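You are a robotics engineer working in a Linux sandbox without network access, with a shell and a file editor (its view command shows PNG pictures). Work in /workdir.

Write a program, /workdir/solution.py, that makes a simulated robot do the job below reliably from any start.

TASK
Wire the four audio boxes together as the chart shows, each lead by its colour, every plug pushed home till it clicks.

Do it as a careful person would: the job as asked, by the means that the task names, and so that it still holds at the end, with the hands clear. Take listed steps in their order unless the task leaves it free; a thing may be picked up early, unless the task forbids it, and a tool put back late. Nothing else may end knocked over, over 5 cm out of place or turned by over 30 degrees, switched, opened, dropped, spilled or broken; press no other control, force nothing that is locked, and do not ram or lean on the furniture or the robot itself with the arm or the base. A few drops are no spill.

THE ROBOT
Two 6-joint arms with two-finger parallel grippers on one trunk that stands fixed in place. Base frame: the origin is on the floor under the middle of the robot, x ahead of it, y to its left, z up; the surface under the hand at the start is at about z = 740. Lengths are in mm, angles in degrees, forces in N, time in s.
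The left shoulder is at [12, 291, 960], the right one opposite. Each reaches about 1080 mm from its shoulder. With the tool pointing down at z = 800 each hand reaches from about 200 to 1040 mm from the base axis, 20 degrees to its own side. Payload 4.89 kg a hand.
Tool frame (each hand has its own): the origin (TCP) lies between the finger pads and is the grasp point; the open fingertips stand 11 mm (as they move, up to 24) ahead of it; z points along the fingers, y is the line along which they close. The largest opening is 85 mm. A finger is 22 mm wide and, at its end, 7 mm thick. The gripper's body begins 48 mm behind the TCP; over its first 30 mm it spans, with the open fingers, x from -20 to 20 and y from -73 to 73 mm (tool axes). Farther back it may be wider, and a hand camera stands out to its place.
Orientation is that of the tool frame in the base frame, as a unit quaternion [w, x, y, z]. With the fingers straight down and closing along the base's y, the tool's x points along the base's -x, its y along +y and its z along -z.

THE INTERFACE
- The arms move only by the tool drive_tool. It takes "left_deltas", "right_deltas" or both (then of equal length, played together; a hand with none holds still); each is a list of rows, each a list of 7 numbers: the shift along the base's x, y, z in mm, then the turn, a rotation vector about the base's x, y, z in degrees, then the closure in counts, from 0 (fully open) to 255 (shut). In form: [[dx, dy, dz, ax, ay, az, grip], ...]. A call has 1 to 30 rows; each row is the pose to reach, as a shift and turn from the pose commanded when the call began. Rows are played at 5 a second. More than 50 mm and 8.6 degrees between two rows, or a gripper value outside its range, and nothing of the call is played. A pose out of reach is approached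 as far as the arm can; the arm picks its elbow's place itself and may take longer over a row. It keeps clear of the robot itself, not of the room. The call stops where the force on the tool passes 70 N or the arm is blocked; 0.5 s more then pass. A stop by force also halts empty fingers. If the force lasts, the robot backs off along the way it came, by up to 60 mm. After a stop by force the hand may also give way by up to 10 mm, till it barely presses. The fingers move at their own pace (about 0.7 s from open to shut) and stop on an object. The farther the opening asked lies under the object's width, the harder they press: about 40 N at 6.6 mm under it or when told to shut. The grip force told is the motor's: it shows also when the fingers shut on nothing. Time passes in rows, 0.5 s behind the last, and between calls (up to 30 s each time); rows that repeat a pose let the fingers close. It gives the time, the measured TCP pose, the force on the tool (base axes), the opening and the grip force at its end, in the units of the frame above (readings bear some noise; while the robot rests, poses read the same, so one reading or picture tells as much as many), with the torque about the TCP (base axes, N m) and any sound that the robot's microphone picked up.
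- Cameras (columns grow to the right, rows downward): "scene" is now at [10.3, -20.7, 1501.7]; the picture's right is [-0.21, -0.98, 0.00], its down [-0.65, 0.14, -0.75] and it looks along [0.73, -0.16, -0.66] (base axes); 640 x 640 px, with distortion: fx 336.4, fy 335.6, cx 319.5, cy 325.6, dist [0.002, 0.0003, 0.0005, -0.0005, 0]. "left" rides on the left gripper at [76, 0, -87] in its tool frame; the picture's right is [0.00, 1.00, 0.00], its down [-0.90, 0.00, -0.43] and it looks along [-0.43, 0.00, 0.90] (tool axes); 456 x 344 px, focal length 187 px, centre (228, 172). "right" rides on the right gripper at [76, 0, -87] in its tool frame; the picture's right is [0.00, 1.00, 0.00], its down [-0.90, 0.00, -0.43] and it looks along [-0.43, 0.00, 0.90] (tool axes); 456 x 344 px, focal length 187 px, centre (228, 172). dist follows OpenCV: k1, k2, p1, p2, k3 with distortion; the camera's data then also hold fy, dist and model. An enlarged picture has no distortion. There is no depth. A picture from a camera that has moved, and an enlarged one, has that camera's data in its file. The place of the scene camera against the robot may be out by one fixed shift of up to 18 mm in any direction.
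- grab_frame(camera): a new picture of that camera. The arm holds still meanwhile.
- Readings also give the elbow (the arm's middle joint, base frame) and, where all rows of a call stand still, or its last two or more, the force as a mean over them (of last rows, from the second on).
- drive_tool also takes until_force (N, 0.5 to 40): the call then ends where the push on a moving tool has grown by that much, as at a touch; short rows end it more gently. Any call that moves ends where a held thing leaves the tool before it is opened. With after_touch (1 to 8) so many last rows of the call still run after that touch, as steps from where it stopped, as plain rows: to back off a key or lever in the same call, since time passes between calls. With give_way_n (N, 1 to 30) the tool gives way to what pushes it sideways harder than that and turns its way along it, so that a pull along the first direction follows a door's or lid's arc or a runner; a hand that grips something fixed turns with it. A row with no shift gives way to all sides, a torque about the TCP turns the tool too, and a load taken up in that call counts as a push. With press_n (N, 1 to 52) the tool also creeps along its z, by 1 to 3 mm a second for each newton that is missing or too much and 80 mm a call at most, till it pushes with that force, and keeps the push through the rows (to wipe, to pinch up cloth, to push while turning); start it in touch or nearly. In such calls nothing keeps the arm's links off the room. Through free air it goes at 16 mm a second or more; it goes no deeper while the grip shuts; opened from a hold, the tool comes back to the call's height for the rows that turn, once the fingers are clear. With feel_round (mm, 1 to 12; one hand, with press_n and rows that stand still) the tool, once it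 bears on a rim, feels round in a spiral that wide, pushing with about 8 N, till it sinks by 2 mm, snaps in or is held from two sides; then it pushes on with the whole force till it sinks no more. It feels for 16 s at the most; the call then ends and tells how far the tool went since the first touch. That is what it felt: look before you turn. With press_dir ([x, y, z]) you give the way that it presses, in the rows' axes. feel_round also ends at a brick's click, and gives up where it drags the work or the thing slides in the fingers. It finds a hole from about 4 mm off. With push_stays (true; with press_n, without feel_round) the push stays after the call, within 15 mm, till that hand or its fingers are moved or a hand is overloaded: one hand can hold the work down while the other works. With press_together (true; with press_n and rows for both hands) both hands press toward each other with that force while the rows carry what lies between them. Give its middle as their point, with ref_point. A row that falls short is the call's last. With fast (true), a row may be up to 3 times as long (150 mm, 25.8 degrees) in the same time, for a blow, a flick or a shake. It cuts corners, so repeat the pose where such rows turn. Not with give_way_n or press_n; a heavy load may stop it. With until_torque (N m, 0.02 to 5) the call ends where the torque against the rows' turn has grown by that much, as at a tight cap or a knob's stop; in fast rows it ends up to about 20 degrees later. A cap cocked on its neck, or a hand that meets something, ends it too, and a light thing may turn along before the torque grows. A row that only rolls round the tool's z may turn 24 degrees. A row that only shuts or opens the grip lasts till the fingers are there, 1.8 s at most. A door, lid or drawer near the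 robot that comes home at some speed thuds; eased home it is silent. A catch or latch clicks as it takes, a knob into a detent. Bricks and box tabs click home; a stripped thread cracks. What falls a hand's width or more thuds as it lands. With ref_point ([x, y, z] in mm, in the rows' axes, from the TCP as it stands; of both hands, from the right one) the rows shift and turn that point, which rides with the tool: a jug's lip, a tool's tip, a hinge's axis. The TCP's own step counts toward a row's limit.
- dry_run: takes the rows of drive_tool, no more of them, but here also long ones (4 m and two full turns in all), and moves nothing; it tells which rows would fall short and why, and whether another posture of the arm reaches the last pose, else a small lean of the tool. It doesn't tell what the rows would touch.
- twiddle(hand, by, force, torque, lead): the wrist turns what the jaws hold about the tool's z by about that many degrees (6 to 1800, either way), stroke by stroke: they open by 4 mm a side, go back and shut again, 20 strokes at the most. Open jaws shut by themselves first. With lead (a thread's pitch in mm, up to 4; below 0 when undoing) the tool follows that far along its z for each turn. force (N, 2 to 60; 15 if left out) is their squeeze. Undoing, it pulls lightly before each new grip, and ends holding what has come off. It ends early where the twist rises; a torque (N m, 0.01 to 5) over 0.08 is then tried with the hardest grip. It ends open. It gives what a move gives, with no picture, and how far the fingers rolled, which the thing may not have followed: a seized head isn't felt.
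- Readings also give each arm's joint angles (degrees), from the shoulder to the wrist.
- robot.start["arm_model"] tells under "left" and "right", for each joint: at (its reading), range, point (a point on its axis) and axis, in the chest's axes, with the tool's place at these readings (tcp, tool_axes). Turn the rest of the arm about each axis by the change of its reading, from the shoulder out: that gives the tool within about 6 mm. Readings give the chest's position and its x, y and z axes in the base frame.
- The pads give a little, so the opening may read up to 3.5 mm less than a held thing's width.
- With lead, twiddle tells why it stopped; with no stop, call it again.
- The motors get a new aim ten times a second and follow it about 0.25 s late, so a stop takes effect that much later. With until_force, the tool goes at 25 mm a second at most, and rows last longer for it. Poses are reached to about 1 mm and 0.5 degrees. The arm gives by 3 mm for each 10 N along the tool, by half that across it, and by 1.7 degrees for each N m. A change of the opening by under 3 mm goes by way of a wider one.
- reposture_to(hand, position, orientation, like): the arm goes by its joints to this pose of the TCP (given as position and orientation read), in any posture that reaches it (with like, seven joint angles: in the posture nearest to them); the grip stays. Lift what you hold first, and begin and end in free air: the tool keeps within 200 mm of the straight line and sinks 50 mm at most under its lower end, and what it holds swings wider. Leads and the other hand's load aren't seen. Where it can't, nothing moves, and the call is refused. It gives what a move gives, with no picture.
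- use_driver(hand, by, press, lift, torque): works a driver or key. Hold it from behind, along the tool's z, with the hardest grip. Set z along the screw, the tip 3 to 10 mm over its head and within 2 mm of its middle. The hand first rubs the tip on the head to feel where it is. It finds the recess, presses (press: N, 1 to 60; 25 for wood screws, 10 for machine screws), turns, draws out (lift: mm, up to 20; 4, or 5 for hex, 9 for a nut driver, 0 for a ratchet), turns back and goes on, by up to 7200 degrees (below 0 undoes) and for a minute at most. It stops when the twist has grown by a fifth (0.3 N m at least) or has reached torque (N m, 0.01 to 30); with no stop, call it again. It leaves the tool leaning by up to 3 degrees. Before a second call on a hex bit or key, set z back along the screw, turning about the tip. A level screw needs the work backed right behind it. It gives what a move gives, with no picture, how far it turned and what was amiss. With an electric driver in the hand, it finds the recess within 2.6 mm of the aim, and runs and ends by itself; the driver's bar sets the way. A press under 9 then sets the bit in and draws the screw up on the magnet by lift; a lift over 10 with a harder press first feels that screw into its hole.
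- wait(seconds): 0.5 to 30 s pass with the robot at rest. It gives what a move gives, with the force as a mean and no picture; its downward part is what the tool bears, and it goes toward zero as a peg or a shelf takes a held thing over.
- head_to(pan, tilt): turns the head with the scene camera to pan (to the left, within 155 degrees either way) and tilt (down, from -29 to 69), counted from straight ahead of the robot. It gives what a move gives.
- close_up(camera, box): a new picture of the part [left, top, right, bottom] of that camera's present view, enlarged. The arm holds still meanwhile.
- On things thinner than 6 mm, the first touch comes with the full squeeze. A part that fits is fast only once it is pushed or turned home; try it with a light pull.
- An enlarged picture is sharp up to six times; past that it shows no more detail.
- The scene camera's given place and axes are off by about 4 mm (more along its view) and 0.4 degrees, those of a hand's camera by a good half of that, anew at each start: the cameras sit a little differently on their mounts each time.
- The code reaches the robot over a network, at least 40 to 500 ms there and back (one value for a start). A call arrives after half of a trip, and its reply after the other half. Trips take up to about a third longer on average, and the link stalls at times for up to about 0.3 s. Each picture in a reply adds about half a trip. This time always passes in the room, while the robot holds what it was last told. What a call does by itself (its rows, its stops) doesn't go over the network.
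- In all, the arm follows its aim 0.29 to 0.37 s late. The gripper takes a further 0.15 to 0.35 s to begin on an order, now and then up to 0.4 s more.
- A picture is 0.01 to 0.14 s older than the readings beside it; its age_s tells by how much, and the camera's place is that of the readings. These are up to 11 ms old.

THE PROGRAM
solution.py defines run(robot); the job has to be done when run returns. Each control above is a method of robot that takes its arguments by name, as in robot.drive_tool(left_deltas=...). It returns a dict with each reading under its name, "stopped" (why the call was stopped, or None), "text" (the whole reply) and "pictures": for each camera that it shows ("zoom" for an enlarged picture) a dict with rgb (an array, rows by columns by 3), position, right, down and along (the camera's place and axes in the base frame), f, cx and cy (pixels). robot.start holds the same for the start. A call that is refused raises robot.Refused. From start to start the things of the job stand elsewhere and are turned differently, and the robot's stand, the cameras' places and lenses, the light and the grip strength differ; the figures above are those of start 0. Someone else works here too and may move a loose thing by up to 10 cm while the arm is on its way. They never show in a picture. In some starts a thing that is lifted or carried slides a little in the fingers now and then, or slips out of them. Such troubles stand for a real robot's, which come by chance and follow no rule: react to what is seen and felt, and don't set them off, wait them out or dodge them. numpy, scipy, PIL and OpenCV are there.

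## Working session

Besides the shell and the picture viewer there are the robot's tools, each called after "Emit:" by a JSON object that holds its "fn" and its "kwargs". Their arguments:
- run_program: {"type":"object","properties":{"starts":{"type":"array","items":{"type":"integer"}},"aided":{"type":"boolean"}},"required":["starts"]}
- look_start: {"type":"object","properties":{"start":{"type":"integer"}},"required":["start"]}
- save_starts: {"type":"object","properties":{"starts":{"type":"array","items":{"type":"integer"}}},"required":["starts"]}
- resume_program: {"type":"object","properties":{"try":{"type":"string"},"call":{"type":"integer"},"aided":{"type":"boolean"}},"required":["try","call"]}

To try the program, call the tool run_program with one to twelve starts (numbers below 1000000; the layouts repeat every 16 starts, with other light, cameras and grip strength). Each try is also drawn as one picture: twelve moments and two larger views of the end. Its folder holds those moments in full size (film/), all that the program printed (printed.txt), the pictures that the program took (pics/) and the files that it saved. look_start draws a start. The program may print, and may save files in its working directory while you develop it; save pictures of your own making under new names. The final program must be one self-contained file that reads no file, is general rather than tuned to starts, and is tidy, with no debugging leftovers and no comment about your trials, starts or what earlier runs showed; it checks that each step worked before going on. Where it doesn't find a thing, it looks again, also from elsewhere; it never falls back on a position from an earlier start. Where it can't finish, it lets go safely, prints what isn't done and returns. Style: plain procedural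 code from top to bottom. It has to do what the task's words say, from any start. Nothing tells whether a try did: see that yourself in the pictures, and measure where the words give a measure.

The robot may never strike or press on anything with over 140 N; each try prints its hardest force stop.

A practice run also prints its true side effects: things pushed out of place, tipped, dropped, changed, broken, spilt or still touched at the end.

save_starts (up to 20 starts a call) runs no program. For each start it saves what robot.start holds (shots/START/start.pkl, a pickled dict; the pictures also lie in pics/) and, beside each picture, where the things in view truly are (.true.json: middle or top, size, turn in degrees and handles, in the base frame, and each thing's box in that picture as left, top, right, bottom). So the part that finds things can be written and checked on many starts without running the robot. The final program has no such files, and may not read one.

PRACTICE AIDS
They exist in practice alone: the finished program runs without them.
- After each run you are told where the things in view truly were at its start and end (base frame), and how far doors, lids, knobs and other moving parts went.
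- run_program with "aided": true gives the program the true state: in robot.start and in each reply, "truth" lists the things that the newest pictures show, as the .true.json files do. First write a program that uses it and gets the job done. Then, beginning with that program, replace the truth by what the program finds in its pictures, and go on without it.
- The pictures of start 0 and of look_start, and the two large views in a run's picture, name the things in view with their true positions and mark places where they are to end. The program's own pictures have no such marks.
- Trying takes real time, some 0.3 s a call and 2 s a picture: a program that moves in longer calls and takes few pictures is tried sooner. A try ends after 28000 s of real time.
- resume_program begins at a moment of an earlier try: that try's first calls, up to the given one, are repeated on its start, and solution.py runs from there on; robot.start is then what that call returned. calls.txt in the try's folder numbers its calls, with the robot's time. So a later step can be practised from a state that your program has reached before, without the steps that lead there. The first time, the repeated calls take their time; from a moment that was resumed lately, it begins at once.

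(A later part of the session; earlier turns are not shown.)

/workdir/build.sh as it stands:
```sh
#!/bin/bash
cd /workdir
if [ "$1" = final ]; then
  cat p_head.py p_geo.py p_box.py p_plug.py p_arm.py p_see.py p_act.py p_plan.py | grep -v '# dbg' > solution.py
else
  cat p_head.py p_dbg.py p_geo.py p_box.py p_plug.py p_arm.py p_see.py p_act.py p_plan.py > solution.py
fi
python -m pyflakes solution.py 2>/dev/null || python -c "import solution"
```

```bash
cd /workdir && ./build.sh final && cmp solution.py final_candidate.py; wc solution.py; python lint.py; ls
```

```text
 1856 12345 95393 solution.py
unused top: ['run']
run UNDEFINED {'refusal'}
base0.py
build.sh
chk.py
dev.py
e1.py
e10.py
e2.py
e3.py
e4.py
e5.py
e6.py
e7.py
e8.py
e9.py
ed.py
final_candidate.py
land.pkl
lg.sh
lint.py
mkres.py
mont.py
p_act.py
p_arm.py
p_box.py
p_dbg.py
p_exp.py
p_geo.py
p_head.py
p_plan.py
p_plug.py
p_see.py
ph.py
pics
pics.py
rings16.pkl
rp.py
runs
seq.py
shots
solution.py
st.py
start0
sz
t1.py
t10.py
t11.py
t12.py
t13.py
t14.py
t15.py
t16.py
t17.py
t18.py
t19.py
t2.py
t20.py
t21.py
t22.py
t23.py
t24.py
t25.py
t26.py
t27.py
t28.py
t29.py
t3.py
t30.py
t31.py
t32.py
t33.py
t34.py
t35.py
t36.py
t37.py
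t38.py
t39.py
t4.py
t40.py
t41.py
t42.py
t43.py
t44.py
t5.py
t6.py
t7.py
t8.py
t9.py
th.py
top.py
top0.py
v
v10
v11
v3_debug.py
v4
v4_debug.py
v5
v5_debug.py
v6
v7
v8
v9
x.py
x.txt
y.txt
zz.py
```

```bash
cd /workdir && sed -n 1,520p solution.py
```

```text
"""Wires the converter, tone control, headphone amp and battery together, one plug at a time.

The head camera finds the boxes and the loose plugs. A hand camera measures each plug before it is
gripped and again in the fingers, and the plug is pushed into its socket until it is heard to click.
Lengths are in mm, angles in degrees, forces in N.
"""
import itertools

import cv2
import numpy as np
from scipy import ndimage
from scipy.optimize import least_squares
from scipy.spatial.transform import Rotation

# The boxes with their sockets' colours from left to right, and the pairs of sockets that the chart joins.
BOXES = {"converter": ("white", "red"), "tone control": ("white", "red", "white", "red", "yellow"),
         "headphone amp": ("white", "red", "yellow"), "battery": ("yellow", "yellow")}
WIRING = [(("converter", 0), ("tone control", 0)), (("converter", 1), ("tone control", 1)),
          (("tone control", 2), ("headphone amp", 0)), (("tone control", 3), ("headphone amp", 1)),
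          (("tone control", 4), ("battery", 0)), (("headphone amp", 2), ("battery", 1))]
SOCKET_STEP, SOCKET_HEIGHT, RING_RADIUS = 36.0, 26.0, 9.25
BOX_HEIGHT, BOX_DEPTH, BOX_MARGIN = 53.0, 100.0, 34.0

# A plug's measures; places along its axis count from the middle of its body.
PLUGS = {"white": {"radius": 7.0, "pin": 30.0, "cord": 295.0},
         "red": {"radius": 7.0, "pin": 30.0, "cord": 295.0},
         "yellow": {"radius": 6.0, "pin": 9.5, "cord": 360.0}}
COLOURS = list(PLUGS)
BODY_FRONT, BODY_RIM, PLUG_TAIL = 15.0, -12.5, -23.0
RELIEF = (-14.5, 3.9, -23.0, 2.7)

# The robot.
UP = np.array([0.0, 0.0, 1.0])
TABLE_HEIGHT = 740.0
PARKED = {"right": np.array([430.0, -620.0, 1100.0]), "left": np.array([480.0, 380.0, 1100.0])}
FINGERTIP, FINGER_HALF = 24.4, 11.0
HAND_CAMERA = np.array([76.0, 0.0, -87.0])
SNAG = 3.5


# ---------------------------------------------------------------- geometry and pictures

def unit(v):
    return np.asarray(v, float) / np.linalg.norm(v)


def heading(yaw):
    """The level unit vector at this angle (degrees) from the base's x."""
    return np.array([np.cos(np.radians(yaw)), np.sin(np.radians(yaw)), 0.0])


def yaw_of(v):
    return float(np.degrees(np.arctan2(v[1], v[0])))


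def wrap(angle):
    return (angle + 180.0) % 360.0 - 180.0


def turn(axis, degrees):
    return Rotation.from_rotvec(unit(axis) * np.radians(degrees)).as_matrix()


def tool_axes(yaw, pitch, roll=0.0):
    """Tool axes with the fingers down, leaning ahead along yaw by pitch, rolled about that heading."""
    return turn(UP, yaw) @ turn([1, 0, 0], roll) @ turn([0, 1, 0], -pitch) @ np.diag([-1.0, 1.0, -1.0])


def as_view(picture):
    """A picture with its camera: place p and axes R (columns: right, down, along)."""
    axes = np.column_stack([picture["right"], picture["down"], picture["along"]])
    return {"rgb": np.asarray(picture["rgb"], np.float32), "p": np.array(picture["position"], float),
            "R": Rotation.from_matrix(axes).as_matrix(), "f": picture["f"], "fy": picture.get("fy", picture["f"]),
            "cx": picture["cx"], "cy": picture["cy"], "dist": picture.get("dist")}


def project(view, points):
    q = (np.asarray(points, float) - view["p"]) @ view["R"]
    depth = np.maximum(q[..., 2], 1.0)
    x, y = q[..., 0] / depth, q[..., 1] / depth
    if view["dist"] is not None:
        k1, k2, p1, p2, k3 = view["dist"]
        r2 = np.minimum(x * x + y * y, 4.0)
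        gain = 1 + r2 * (k1 + r2 * (k2 + r2 * k3))
        x, y = x * gain + 2 * p1 * x * y + p2 * (r2 + 2 * x * x), y * gain + p1 * (r2 + 2 * y * y) + 2 * p2 * x * y
    return np.stack([view["cx"] + view["f"] * x, view["cy"] + view["fy"] * y], -1)


def in_view(view, points, margin=0.0):
    uv, size = project(view, points), np.array(view["rgb"].shape[1::-1])
    return ((uv > margin) & (uv < size - margin)).all(-1)


def sample(view, points, image=None):
    """The picture's values (or those of an image made from it) where these points show."""
    uv = (project(view, points) - 0.5).astype(np.float32)
    image = view["rgb"] if image is None else image
    count = uv[..., 0].size
    flat = np.zeros((-(-count // 1000) * 1000, 2), np.float32)
    flat[:count] = uv.reshape(-1, 2)
    values = cv2.remap(image, flat.reshape(-1, 1000, 2), None, cv2.INTER_LINEAR, borderMode=cv2.BORDER_CONSTANT)
    return values.reshape(len(flat), -1)[:count].reshape(uv.shape[:-1] + image.shape[2:])


# ---------------------------------------------------------------- boxes and sockets

def socket_places(name, pose, height):
    """The middles of a box's sockets, left to right. A pose is x, y and the heading into the box."""
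    count = len(BOXES[name])
    steps = (np.arange(count) - (count - 1) / 2) * SOCKET_STEP
    return np.array([pose[0], pose[1], height]) + steps[:, None] * heading(pose[2] - 90)


def paint_of(rgb):
    """Tells white, red and yellow paint apart."""
    green, blue = rgb[..., 1] / (rgb[..., 0] + 1), rgb[..., 2] / (rgb[..., 0] + 1)
    return np.where(green < 0.52, "red", np.where(blue < 0.58 * green, "yellow", "white"))


def ring_scores(view, points, yaw):
    """For each colour, how well a socket's ring shows round each of these points (0 to 1)."""
    bright = np.log(view["rgb"][..., 0] + 8)
    side = heading(yaw - 90)
    scores = {colour: 0.0 for colour in PLUGS}
    paints = paint_of(view["rgb"])
    masks = np.dstack([cv2.dilate((paints == colour).astype(np.uint8), np.ones((2, 2))) for colour in PLUGS])
    masks = masks.astype(np.float32)
    for angle in np.radians(np.arange(0, 360, 30)):
        out = np.cos(angle) * side + np.sin(angle) * UP
        inner, band, outer = (sample(view, points + r * out, bright) for r in (6.0, RING_RADIUS, 12.5))
        contrast = np.clip(band - np.maximum(inner, outer), 0.0, 0.45) / (0.45 * 12)
        painted = sample(view, points + RING_RADIUS * out, masks)
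        for k, colour in enumerate(PLUGS):
            scores[colour] = scores[colour] + contrast * painted[..., k]
    return scores


def search_box(view, name, guess, height, reach, swing, taken=()):
    """The pose near a guess at which the box's rings show best, and their mean score.
    taken: the places of other boxes' sockets."""
    count = len(BOXES[name])
    span = int(reach + count * SOCKET_STEP / 2)
    depth = int(reach + count * SOCKET_STEP / 2 * np.sin(np.radians(swing))) + 1
    across, ahead = np.meshgrid(np.arange(-span, span + 1.0), np.arange(-depth, depth + 1.0))
    grid = np.array([guess[0], guess[1], height]) + across[..., None] * heading(guess[2] - 90) \
        + ahead[..., None] * heading(guess[2])
    scores = ring_scores(view, grid, guess[2])
    for place in taken:
        for colour in scores:
            scores[colour][np.linalg.norm(grid - place, axis=2) < 20] = 0
    near = (np.abs(across) <= reach) & (np.abs(ahead) <= reach)
    best = (-1.0, guess)
    for angle in sorted(np.arange(-swing, swing + 0.1, 1.0), key=abs):
        total = 0.0
        for k, colour in enumerate(BOXES[name]):
            step = (k - (count - 1) / 2) * SOCKET_STEP
            shift = np.float32([[1, 0, -step * np.cos(np.radians(angle))], [0, 1, -step * np.sin(np.radians(angle))]])
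            total = total + cv2.warpAffine(np.float32(scores[colour]), shift, across.shape[::-1])
        total = cv2.GaussianBlur(total, (0, 0), 0.7) * near / count
        spot = np.unravel_index(total.argmax(), total.shape)
        if total[spot] > best[0]:
            best = (float(total[spot]), np.array([grid[spot][0], grid[spot][1], guess[2] + angle]))
    return best[1], best[0]


def ring_rays(view, name, pose, height):
    """Rays (camera axes) through the middle line of the painted rings, and the socket that each belongs to."""
    angles = np.radians(np.arange(0, 360, 10))
    out = np.cos(angles)[:, None] * heading(pose[2] - 90) + np.sin(angles)[:, None] * UP
    radii = np.arange(5.2, 13.35, 0.1)
    rays, owners = [], []
    for k, middle in enumerate(socket_places(name, pose, height)):
        points = middle + out[:, None] * radii[:, None]
        colours = sample(view, points)
        for direction, line, seen in zip(out, colours, in_view(view, points, 2).all(1)):
            level = line[:, 0]
            peak = int(ndimage.uniform_filter1d(level, 21).argmax())
            if not seen or not 18 <= peak <= len(radii) - 19 or paint_of(line[peak]) != BOXES[name][k]:
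                continue
            top, low_in, low_out = level[peak - 5:peak + 6].mean(), level[:peak].min(), level[peak:].min()
            if top + 8 < 1.4 * (max(low_in, low_out) + 8):
                continue
            edges = []
            for way, low in ((-1, low_in), (1, low_out)):
                fall = level[peak::way] - (top + low) / 2
                i = int(np.argmax(fall < 0))
                if i > 0:
                    edges.append(radii[peak] + way * 0.1 * (i - 1 + fall[i - 1] / (fall[i - 1] - fall[i])))
            if len(edges) == 2 and 1.7 < edges[1] - edges[0] < 3.7:
                rays.append((middle + direction * np.mean(edges) - view["p"]) @ view["R"])
                owners.append(k)
    return np.reshape(rays, (-1, 3)), np.array(owners, int)


def ring_misfit(place, axes, rays, owners, name, pose, height):
    """How far (mm, on the box's front) each ray passes from its ring's middle line."""
    middles = socket_places(name, pose, height)[owners]
    normal, directions = heading(pose[2]), rays @ axes.T
    hits = place + directions * (((middles - place) @ normal) / (directions @ normal))[:, None]
    return np.linalg.norm(hits - middles, axis=1) - RING_RADIUS


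def fit_box(view, name, pose, height):
    """Refines a box's pose in one picture. Also gives, for each socket, the share of its ring that agrees."""
    start, agreed = np.array(pose, float), np.zeros(len(BOXES[name]))
    for _ in range(3):
        rays, owners = ring_rays(view, name, pose, height)
        if len(rays) < 12:
            return start, agreed * 0

        def misfit(x):
            errors = ring_misfit(view["p"], view["R"], rays, owners, name, x, height)
            return np.r_[errors, [0.05, 0.05, 0.4] * (x - start)]

        fit = least_squares(misfit, pose, loss="soft_l1", f_scale=0.15)
        pose = fit.x
        agreed = np.bincount(owners[np.abs(fit.fun[:len(rays)]) < 0.5], minlength=len(agreed)) / 36
    return pose, agreed


def white_cast(view, name, pose, height):
    """The camera's colour cast (log ratios red/green and green/blue), read off a box's white rings."""
    rays, owners = ring_rays(view, name, pose, height)
    white = np.array(BOXES[name])[owners] == "white"
    logs = np.log(sample(view, view["p"] + rays[white] @ view["R"].T) + 4)
    return np.median(logs[:, :2] - logs[:, 1:], axis=0) - 0.055


def fit_mount(sightings, boxes, height, shift, slack):
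    """Fits a camera's error on its mount to the rings that it saw, with the boxes' poses and the sockets'
    height. shift (mm) tells how far the camera may be off, slack how far the height and the boxes may be."""
    names = sorted({name for _, name, _, _ in sightings})
    start = np.concatenate([np.zeros(6), [height]] + [boxes[name] for name in names])
    spread = np.r_[[0.4] * 3, [shift] * 3, slack[0], [slack[1]] * (len(start) - 7)]

    def misfit(x):
        poses, errors = dict(zip(names, x[7:].reshape(-1, 3))), []
        for view, name, rays, owners in sightings:
            camera = corrected(view, x[:6])
            errors.append(ring_misfit(camera["p"], camera["R"], rays, owners, name, poses[name], x[6]))
        return np.concatenate(errors)

    def weighed(x):
        errors = misfit(x)
        return np.r_[errors / (1 + (errors / 0.3) ** 2) ** 0.25, 0.4 * (x - start) / spread]

    x = least_squares(weighed, start, x_scale=np.minimum(spread, 1.0)).x
    return x[:6], x[6], dict(zip(names, x[7:].reshape(-1, 3))), float(np.median(np.abs(misfit(x))))


def corrected(view, mount):
    """The view with the camera's error on its mount (turn in degrees, shift in mm, camera axes) taken out."""
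    return dict(view, R=view["R"] @ Rotation.from_rotvec(mount[:3], degrees=True).as_matrix(),
                p=view["p"] + view["R"] @ mount[3:])


# ---------------------------------------------------------------- plugs and cords

def ramp(value, low, high):
    return np.clip((value - low) / (high - low), 0.0, 1.0)


def paint_layers(view):
    """Soft masks of the picture, judged against the wood nearby: white, red, yellow, black, and any grey."""
    if "layers" not in view:
        logs = np.log(cv2.GaussianBlur(view["rgb"], (0, 0), 0.6) + 4)
        warm, gold = logs[..., 0] - logs[..., 1] - view["cast"][0], logs[..., 1] - logs[..., 2] - view["cast"][1]
        bright = logs[..., 1] > max(np.log(50), np.percentile(logs[..., 1], 85) - 0.6)
        wooden = (bright & (warm + gold > 0.14) & (warm < 0.4) & (gold < 0.6)).astype(np.float32)
        weight = cv2.blur(wooden, (71, 71)) + 0.02

        def nearby(image):
            usual = np.median(image[wooden > 0] if wooden.any() else image)
            return (cv2.blur(np.float32(image * wooden), (71, 71)) + 0.02 * usual) / weight

        level = logs[..., 1] - nearby(logs[..., 1])
        tint = (warm + gold) / np.clip(nearby(warm + gold), 0.18, 0.4)
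        grey = ramp(tint, 0.6, 0.35) * ramp(warm + gold, -0.4, -0.25)
        view["layers"] = np.dstack([
            grey * ramp(level, -0.45, -0.2),
            ramp(warm - 0.5 * np.maximum(gold - 0.2, 0), 0.4, 0.7) * ramp(level + warm, -1.0, -0.7),
            ramp(gold - nearby(gold), 0.25, 0.5) * ramp(warm, 0.5, 0.35) * ramp(level, -0.9, -0.6),
            ramp(level + np.maximum(warm, 0), -0.6, -1.0),
            grey]).astype(np.float32)
    return view["layers"]


def paints_at(view, points):
    return sample(view, points, paint_layers(view))


def merged(views, corner, yaw, size):
    """Joins pictures from one eye into a picture of the table as from above, the later ones over the earlier.
    It begins at a corner, has the heading yaw upward and spans size (mm)."""
    eye, scale = views[0]["p"], 1.5
    axes = np.column_stack([heading(yaw - 90), -heading(yaw), -UP])
    offset = (corner - eye) @ axes
    right, down = np.meshgrid(*[(np.arange(int(side * scale)) + 0.5) / scale for side in size])
    points = corner + right[..., None] * axes[:, 0] + down[..., None] * axes[:, 1]
    layers = np.zeros(right.shape + (5,), np.float32)
    for view in views:
        seen = in_view(view, points, 2)
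        layers[seen] = paints_at(view, points[seen])
    return {"rgb": layers, "layers": layers, "p": eye, "R": axes, "f": scale * offset[2], "fy": scale * offset[2],
            "cx": -scale * offset[0], "cy": -scale * offset[1], "dist": None}


def without(view, plug, cord):
    """The view with one plug and its cord wiped out, so that only other things are left."""
    own, radius = COLOURS.index(plug["colour"]), PLUGS[plug["colour"]]["radius"]
    layers = paint_layers(view).copy()
    side = unit(np.cross(UP, plug["axis"]))
    angles = np.radians(np.arange(0, 360, 15))[:, None]
    ring = np.cos(angles) * side + np.sin(angles) * np.cross(plug["axis"], side)
    tip = BODY_FRONT + PLUGS[plug["colour"]]["pin"]
    for ends, width, wiped in (((BODY_RIM - 3.5, BODY_FRONT + 1), radius + 1.3, [own, 3]),
                               ((PLUG_TAIL - 2, BODY_RIM), 5.2, [own, 3]), ((BODY_FRONT, tip + 2), 4.6, [0, 3])):
        points = np.vstack([plug["at"] + end * plug["axis"] + width * ring for end in ends])
        mask = np.zeros(layers.shape[:2], np.uint8)
        cv2.fillConvexPoly(mask, cv2.convexHull(project(view, points).astype(np.int32)), 1)
        layers[..., wiped] *= 1 - mask[..., None]
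    thickness = int(7.5 * view["f"] / ((cord[0] - view["p"]) @ view["R"][:, 2]))
    mask = cv2.polylines(np.zeros_like(mask), [project(view, cord).astype(np.int32)], False, 1, thickness)
    layers[..., [own, 3]] *= 1 - mask[..., None]
    return dict(view, layers=layers)


def showing(paints, layer):
    """The share of a patch that shows a layer, counting in part what a cord of another colour hides."""
    hidden = paints[..., [other for other in range(3) if other != layer]].sum(-1)
    return np.minimum(paints[..., layer] + 0.75 * hidden, np.minimum(1.8 * paints[..., layer], 1.0))


def plug_scores(view, colour, middles, yaws):
    """How well a level plug fits the pictures for each middle and heading (about 2 at best)."""
    radius, own = PLUGS[colour]["radius"], COLOURS.index(colour)
    sight = unit(view["p"] - middles.mean(0))
    axes = np.array([heading(yaw) for yaw in yaws])
    sides = np.cross(axes, sight)
    sides /= np.linalg.norm(sides, axis=1)[:, None]
    fronts = np.cross(sides, axes)

    def mean(along, across, lift):
        spots = np.array([(a, b) for a in along for b in across])
        offsets = spots[:, 0, None] * axes[:, None] + spots[:, 1, None] * sides[:, None] + lift * fronts[:, None]
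        return paints_at(view, middles[:, None, None] + offsets).mean(2)

    body = showing(mean((-11, -6, 0, 6, 11), (2 - radius, 0, radius - 2), 2.0), own)
    flanks = mean((-9, 0, 9), (-radius - 3, radius + 3), 0.0)[..., own]
    relief = mean((-18, -20, -21.5), (-1, 1), 2.0)[..., 3]
    cord = mean((-27, -30), (0,), 0.0)[..., own]
    pin = mean((21, 23), (-1, 1), 1.0)
    shoulders = mean((21, 24), (-radius, radius), 0.0)[..., own]
    metal = pin[..., 4] - (0 if colour == "white" else pin[..., own])
    return body * (1.0 + 0.7 * relief + 0.15 * cord + 0.2 * metal) - 0.4 * flanks - 0.3 * shoulders


def best_plug(view, colour, near, reach, yaws):
    """The plug that fits best within reach of a place: its colour, middle, axis and score."""
    for step, span in ((2.0, reach), (0.7, 2.1)):
        dx, dy = np.meshgrid(*[np.arange(-span, span + 0.01, step)] * 2)
        middles = near + np.column_stack([dx.ravel(), dy.ravel(), np.zeros(dx.size)])
        scores = plug_scores(view, colour, middles, yaws)
        i, j = np.unravel_index(scores.argmax(), scores.shape)
        near, yaws, yaw = middles[i], yaws[j] + np.arange(-8, 8.1, 2), yaws[j]
    return {"colour": colour, "at": near, "axis": heading(yaw), "score": float(scores.max())}


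def find_plugs(view, grid, allowed, table):
    """The plugs that lie on a millimetre grid of table points."""
    disc = cv2.getStructuringElement(cv2.MORPH_ELLIPSE, (11, 11)).astype(np.float32)
    paints = paints_at(view, grid * [1, 1, 0] + (table + 6.5) * UP)
    on_wood = cv2.blur(paints.max(2), (51, 51)) < 0.72
    plugs = []
    for own, colour in enumerate(COLOURS):
        points = grid * [1, 1, 0] + (table + PLUGS[colour]["radius"]) * UP
        solid = cv2.filter2D(np.ascontiguousarray(paints[..., own]), -1, disc / disc.sum())
        sparse = cv2.blur(solid, (51, 51)) < 0.45
        solid = np.where(allowed & sparse & on_wood & (solid > 0.7), cv2.GaussianBlur(solid, (0, 0), 4), 0)
        for _ in range(20):
            spot = np.unravel_index(solid.argmax(), solid.shape)
            if solid[spot] == 0:
                break
            plug = best_plug(view, colour, points[spot], 10, np.arange(0, 360, 10.0))
            cv2.circle(solid, spot[::-1], 9, 0, -1)
            if plug["score"] > 1.25:
                plugs.append(plug)
                offsets = points - plug["at"]
                solid[(np.abs(offsets @ plug["axis"]) < 18) & (np.abs(offsets @ np.cross(UP, plug["axis"])) < 9)] = 0
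    return plugs


def tail_on_table(view, plug, table):
    """Where a plug's cord begins and its heading (radians), as it shows against the table."""
    line = plug["at"] + np.outer([PLUG_TAIL, PLUG_TAIL - 10], plug["axis"]) - view["p"]
    line = view["p"] + line * ((table + 4 - view["p"][2]) / line[:, 2:])
    return line[0], np.radians(yaw_of(line[1] - line[0]))


def cord_ends(view, start, table):
    """Follows the cord from a plug. Gives the places at which it may end, with their headings and costs."""
    own, length, step = COLOURS.index(start["colour"]), PLUGS[start["colour"]]["cord"], 4.0
    place, angle = tail_on_table(view, start, table)
    places, angles, costs, ends = place[None], np.array([angle]), np.zeros(1), []
    bends = np.radians([-27, -17, -9, -4, 0, 4, 9, 17, 27])
    for count in range(1, int((length + 50) / step)):
        angles = (angles[:, None] + bends).ravel()
        moves = step * np.column_stack([np.cos(angles), np.sin(angles), np.zeros(len(angles))])
        places = np.repeat(places, len(bends), 0) + moves
        paints = paints_at(view, places[:, None] - moves[:, None] * np.array([0, 0.5])[:, None]).mean(1)
        missing = np.clip(1 - 1.4 * paints[:, own] - 0.6 * np.delete(paints[:, :3], own, 1).max(1), 0, 1)
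        costs = (costs[:, None] + 2.0 * bends ** 2).ravel() + missing
        order = np.argsort(costs)
        cells = np.round(np.column_stack([places[order, :2] / 2, np.degrees(angles[order]) % 360 / 12]))
        keep = order[np.sort(np.unique(cells @ [1e6, 1e2, 1], return_index=True)[1])[:500]]
        places, angles, costs = places[keep], angles[keep], costs[keep]
        ends.append((places, angles, costs + max(abs(count * step - length) - 25, 0) / 4))
    return [np.concatenate(column) for column in zip(*ends)]


def end_cost(view, ends, plug, table):
    """How badly a plug fits as the far end of a followed cord (30 at most)."""
    places, angles, costs = ends
    tail, way = tail_on_table(view, plug, table)
    return min((costs + np.linalg.norm(places - tail, axis=1) / 4 + 3 * (1 + np.cos(angles - way))).min(), 30)


def plugs_at_ends(view, ends, colour, table):
    """The plugs that fit best at the likeliest ends of a followed cord, however little of them shows."""
    places, angles, costs = ends
    middles = places - PLUG_TAIL * np.column_stack([np.cos(angles), np.sin(angles), np.zeros(len(angles))])
    middles[:, 2] = table + PLUGS[colour]["radius"]
    yaws, totals = np.round(np.degrees(angles) / 15) % 24 * 15, np.full(len(costs), np.inf)
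    likely = costs < costs.min() + 10
    for yaw in np.unique(yaws[likely]):
        chosen = likely & (yaws == yaw)
        totals[chosen] = costs[chosen] - 8 * plug_scores(view, colour, middles[chosen], [yaw])[:, 0]
    plugs = []
    while len(plugs) < 3 and totals.min() < np.inf:
        best = totals.argmin()
        plugs.append(best_plug(view, colour, middles[best], 4, yaws[best] + np.arange(-10, 11, 5)))
        totals[np.linalg.norm(middles - middles[best], axis=1) < 15] = np.inf
    return plugs


def outline_circles(colour):
    """A plug's outline as seen from behind, as circles round its axis. For each: its place along the axis,
    its radius, the outline's normal there (degrees from the axis in the picture) and the layer inside."""
    radius, own = PLUGS[colour]["radius"], COLOURS.index(colour)
    front = [(BODY_FRONT - 0.5, radius - 0.1, angle, own) for angle in (3, 9, 16, 24, 33, 43, 54)]
    flank = [(along, radius, 88, own) for along in np.linspace(BODY_RIM, BODY_FRONT - 2, 7)]
    rear = [(BODY_RIM, radius, angle, own) for angle in (97, 104, 111, 118)]
    relief = [(RELIEF[0], RELIEF[1], angle, 3) for angle in (6, 20, 40, 65)]
    cone = [(RELIEF[0] + t * (RELIEF[2] - RELIEF[0]), RELIEF[1] + t * (RELIEF[3] - RELIEF[1]), 98, 3)
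            for t in (0.4, 0.65, 0.9)]
    half = np.array(front + flank + rear + relief + cone)
    return np.vstack([half, half * [1, 1, -1, 1]])


def outline_pixels(view, plug, circles, normals):
    """The outermost pixel of each circle along its normal."""
    side = unit(np.cross(UP, plug["axis"]))
    angles = np.radians(np.arange(0, 360, 3))[:, None]
    out = np.cos(angles) * side + np.sin(angles) * np.cross(plug["axis"], side)
    pixels = project(view, plug["at"] + circles[:, 0, None, None] * plug["axis"] + circles[:, 1, None, None] * out)
    return pixels[np.arange(len(circles)), (pixels * normals[:, None]).sum(2).argmax(1)]


def outline_edges(view, plug, circles, reach):
    """The picture's edges within reach (mm) of a plug's outline: pixels, outward normals, which were found."""
    ahead = np.diff(project(view, [plug["at"], plug["at"] + plug["axis"]]), axis=0)[0]
    angles = np.radians(yaw_of(ahead) + circles[:, 2])
    normals = np.column_stack([np.cos(angles), np.sin(angles)])
    pixels = outline_pixels(view, plug, circles, normals)
    scale = view["f"] / ((plug["at"] - view["p"]) @ view["R"][:, 2])
    depths = np.arange(-reach - 1.2, reach + 1.21, 0.05)
    lines = (pixels[:, None] + normals[:, None] * (depths * scale)[:, None] - 0.5).astype(np.float32)
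    shades = cv2.remap(cv2.GaussianBlur(view["rgb"], (0, 0), 0.7), lines, None, cv2.INTER_CUBIC)
    paint = cv2.remap(paint_layers(view), lines, None, cv2.INTER_LINEAR)
    paint = ndimage.uniform_filter1d(paint[np.arange(len(circles)), :, circles[:, 3].astype(int)], 15, axis=1)
    slope = np.linalg.norm(shades[:, 28:-20] - shades[:, 20:-28], axis=2)
    slope = ndimage.gaussian_filter1d(slope, 1.5, axis=1)
    strength = slope * (0.15 + paint[:, 8:-40]) * (1.3 - paint[:, 40:-8])
    strength[slope < ndimage.maximum_filter1d(slope, 7, axis=1)] = 0
    strength[:, [0, -1]] = 0
    found = pixels + normals * (depths[24:-24][strength.argmax(1)] * scale)[:, None]
    return found, normals, (strength.max(1) > 5) / scale


def fit_plug(view, guess, trust, held=False):
    """Fits a plug's outline to a picture. trust: the guess's spread ahead, sideways, up (mm) and in
    heading and tilt (degrees). Gives the plug, with the share of its outline that agrees as "fit"."""
    side = unit(np.cross(UP, guess["axis"]))
    frame = np.array([guess["axis"], side, np.cross(guess["axis"], side)])
    circles = outline_circles(guess["colour"])
    if held:
        circles = circles[(np.abs(circles[:, 2]) < 80) | (circles[:, 3] == 3)]

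    def posed(x):
        return dict(guess, at=guess["at"] + x[:3] @ frame, axis=unit(np.r_[1, np.tan(np.radians(x[3:]))] @ frame))

    x = np.zeros(5)
    for reach in (3.0, 1.8, 1.0, 0.6):
        found, normals, to_mm = outline_edges(view, posed(x), circles, reach)

        def misfit(y):
            return ((outline_pixels(view, posed(y), circles, normals) - found) * normals).sum(1) * to_mm

        def weighed(y):
            errors = misfit(y) / (0.3 * reach)
            return np.r_[np.sign(errors) * np.sqrt(np.log1p(errors ** 2)), y / trust]

        x = least_squares(weighed, x, max_nfev=25).x
    return dict(posed(x), fit=float(((to_mm > 0) & (np.abs(misfit(x)) < 0.3)).mean()))


# ---------------------------------------------------------------- arms

def pose_in(reply, hand):
    w, x, y, z = reply[hand + "_orientation"]
```

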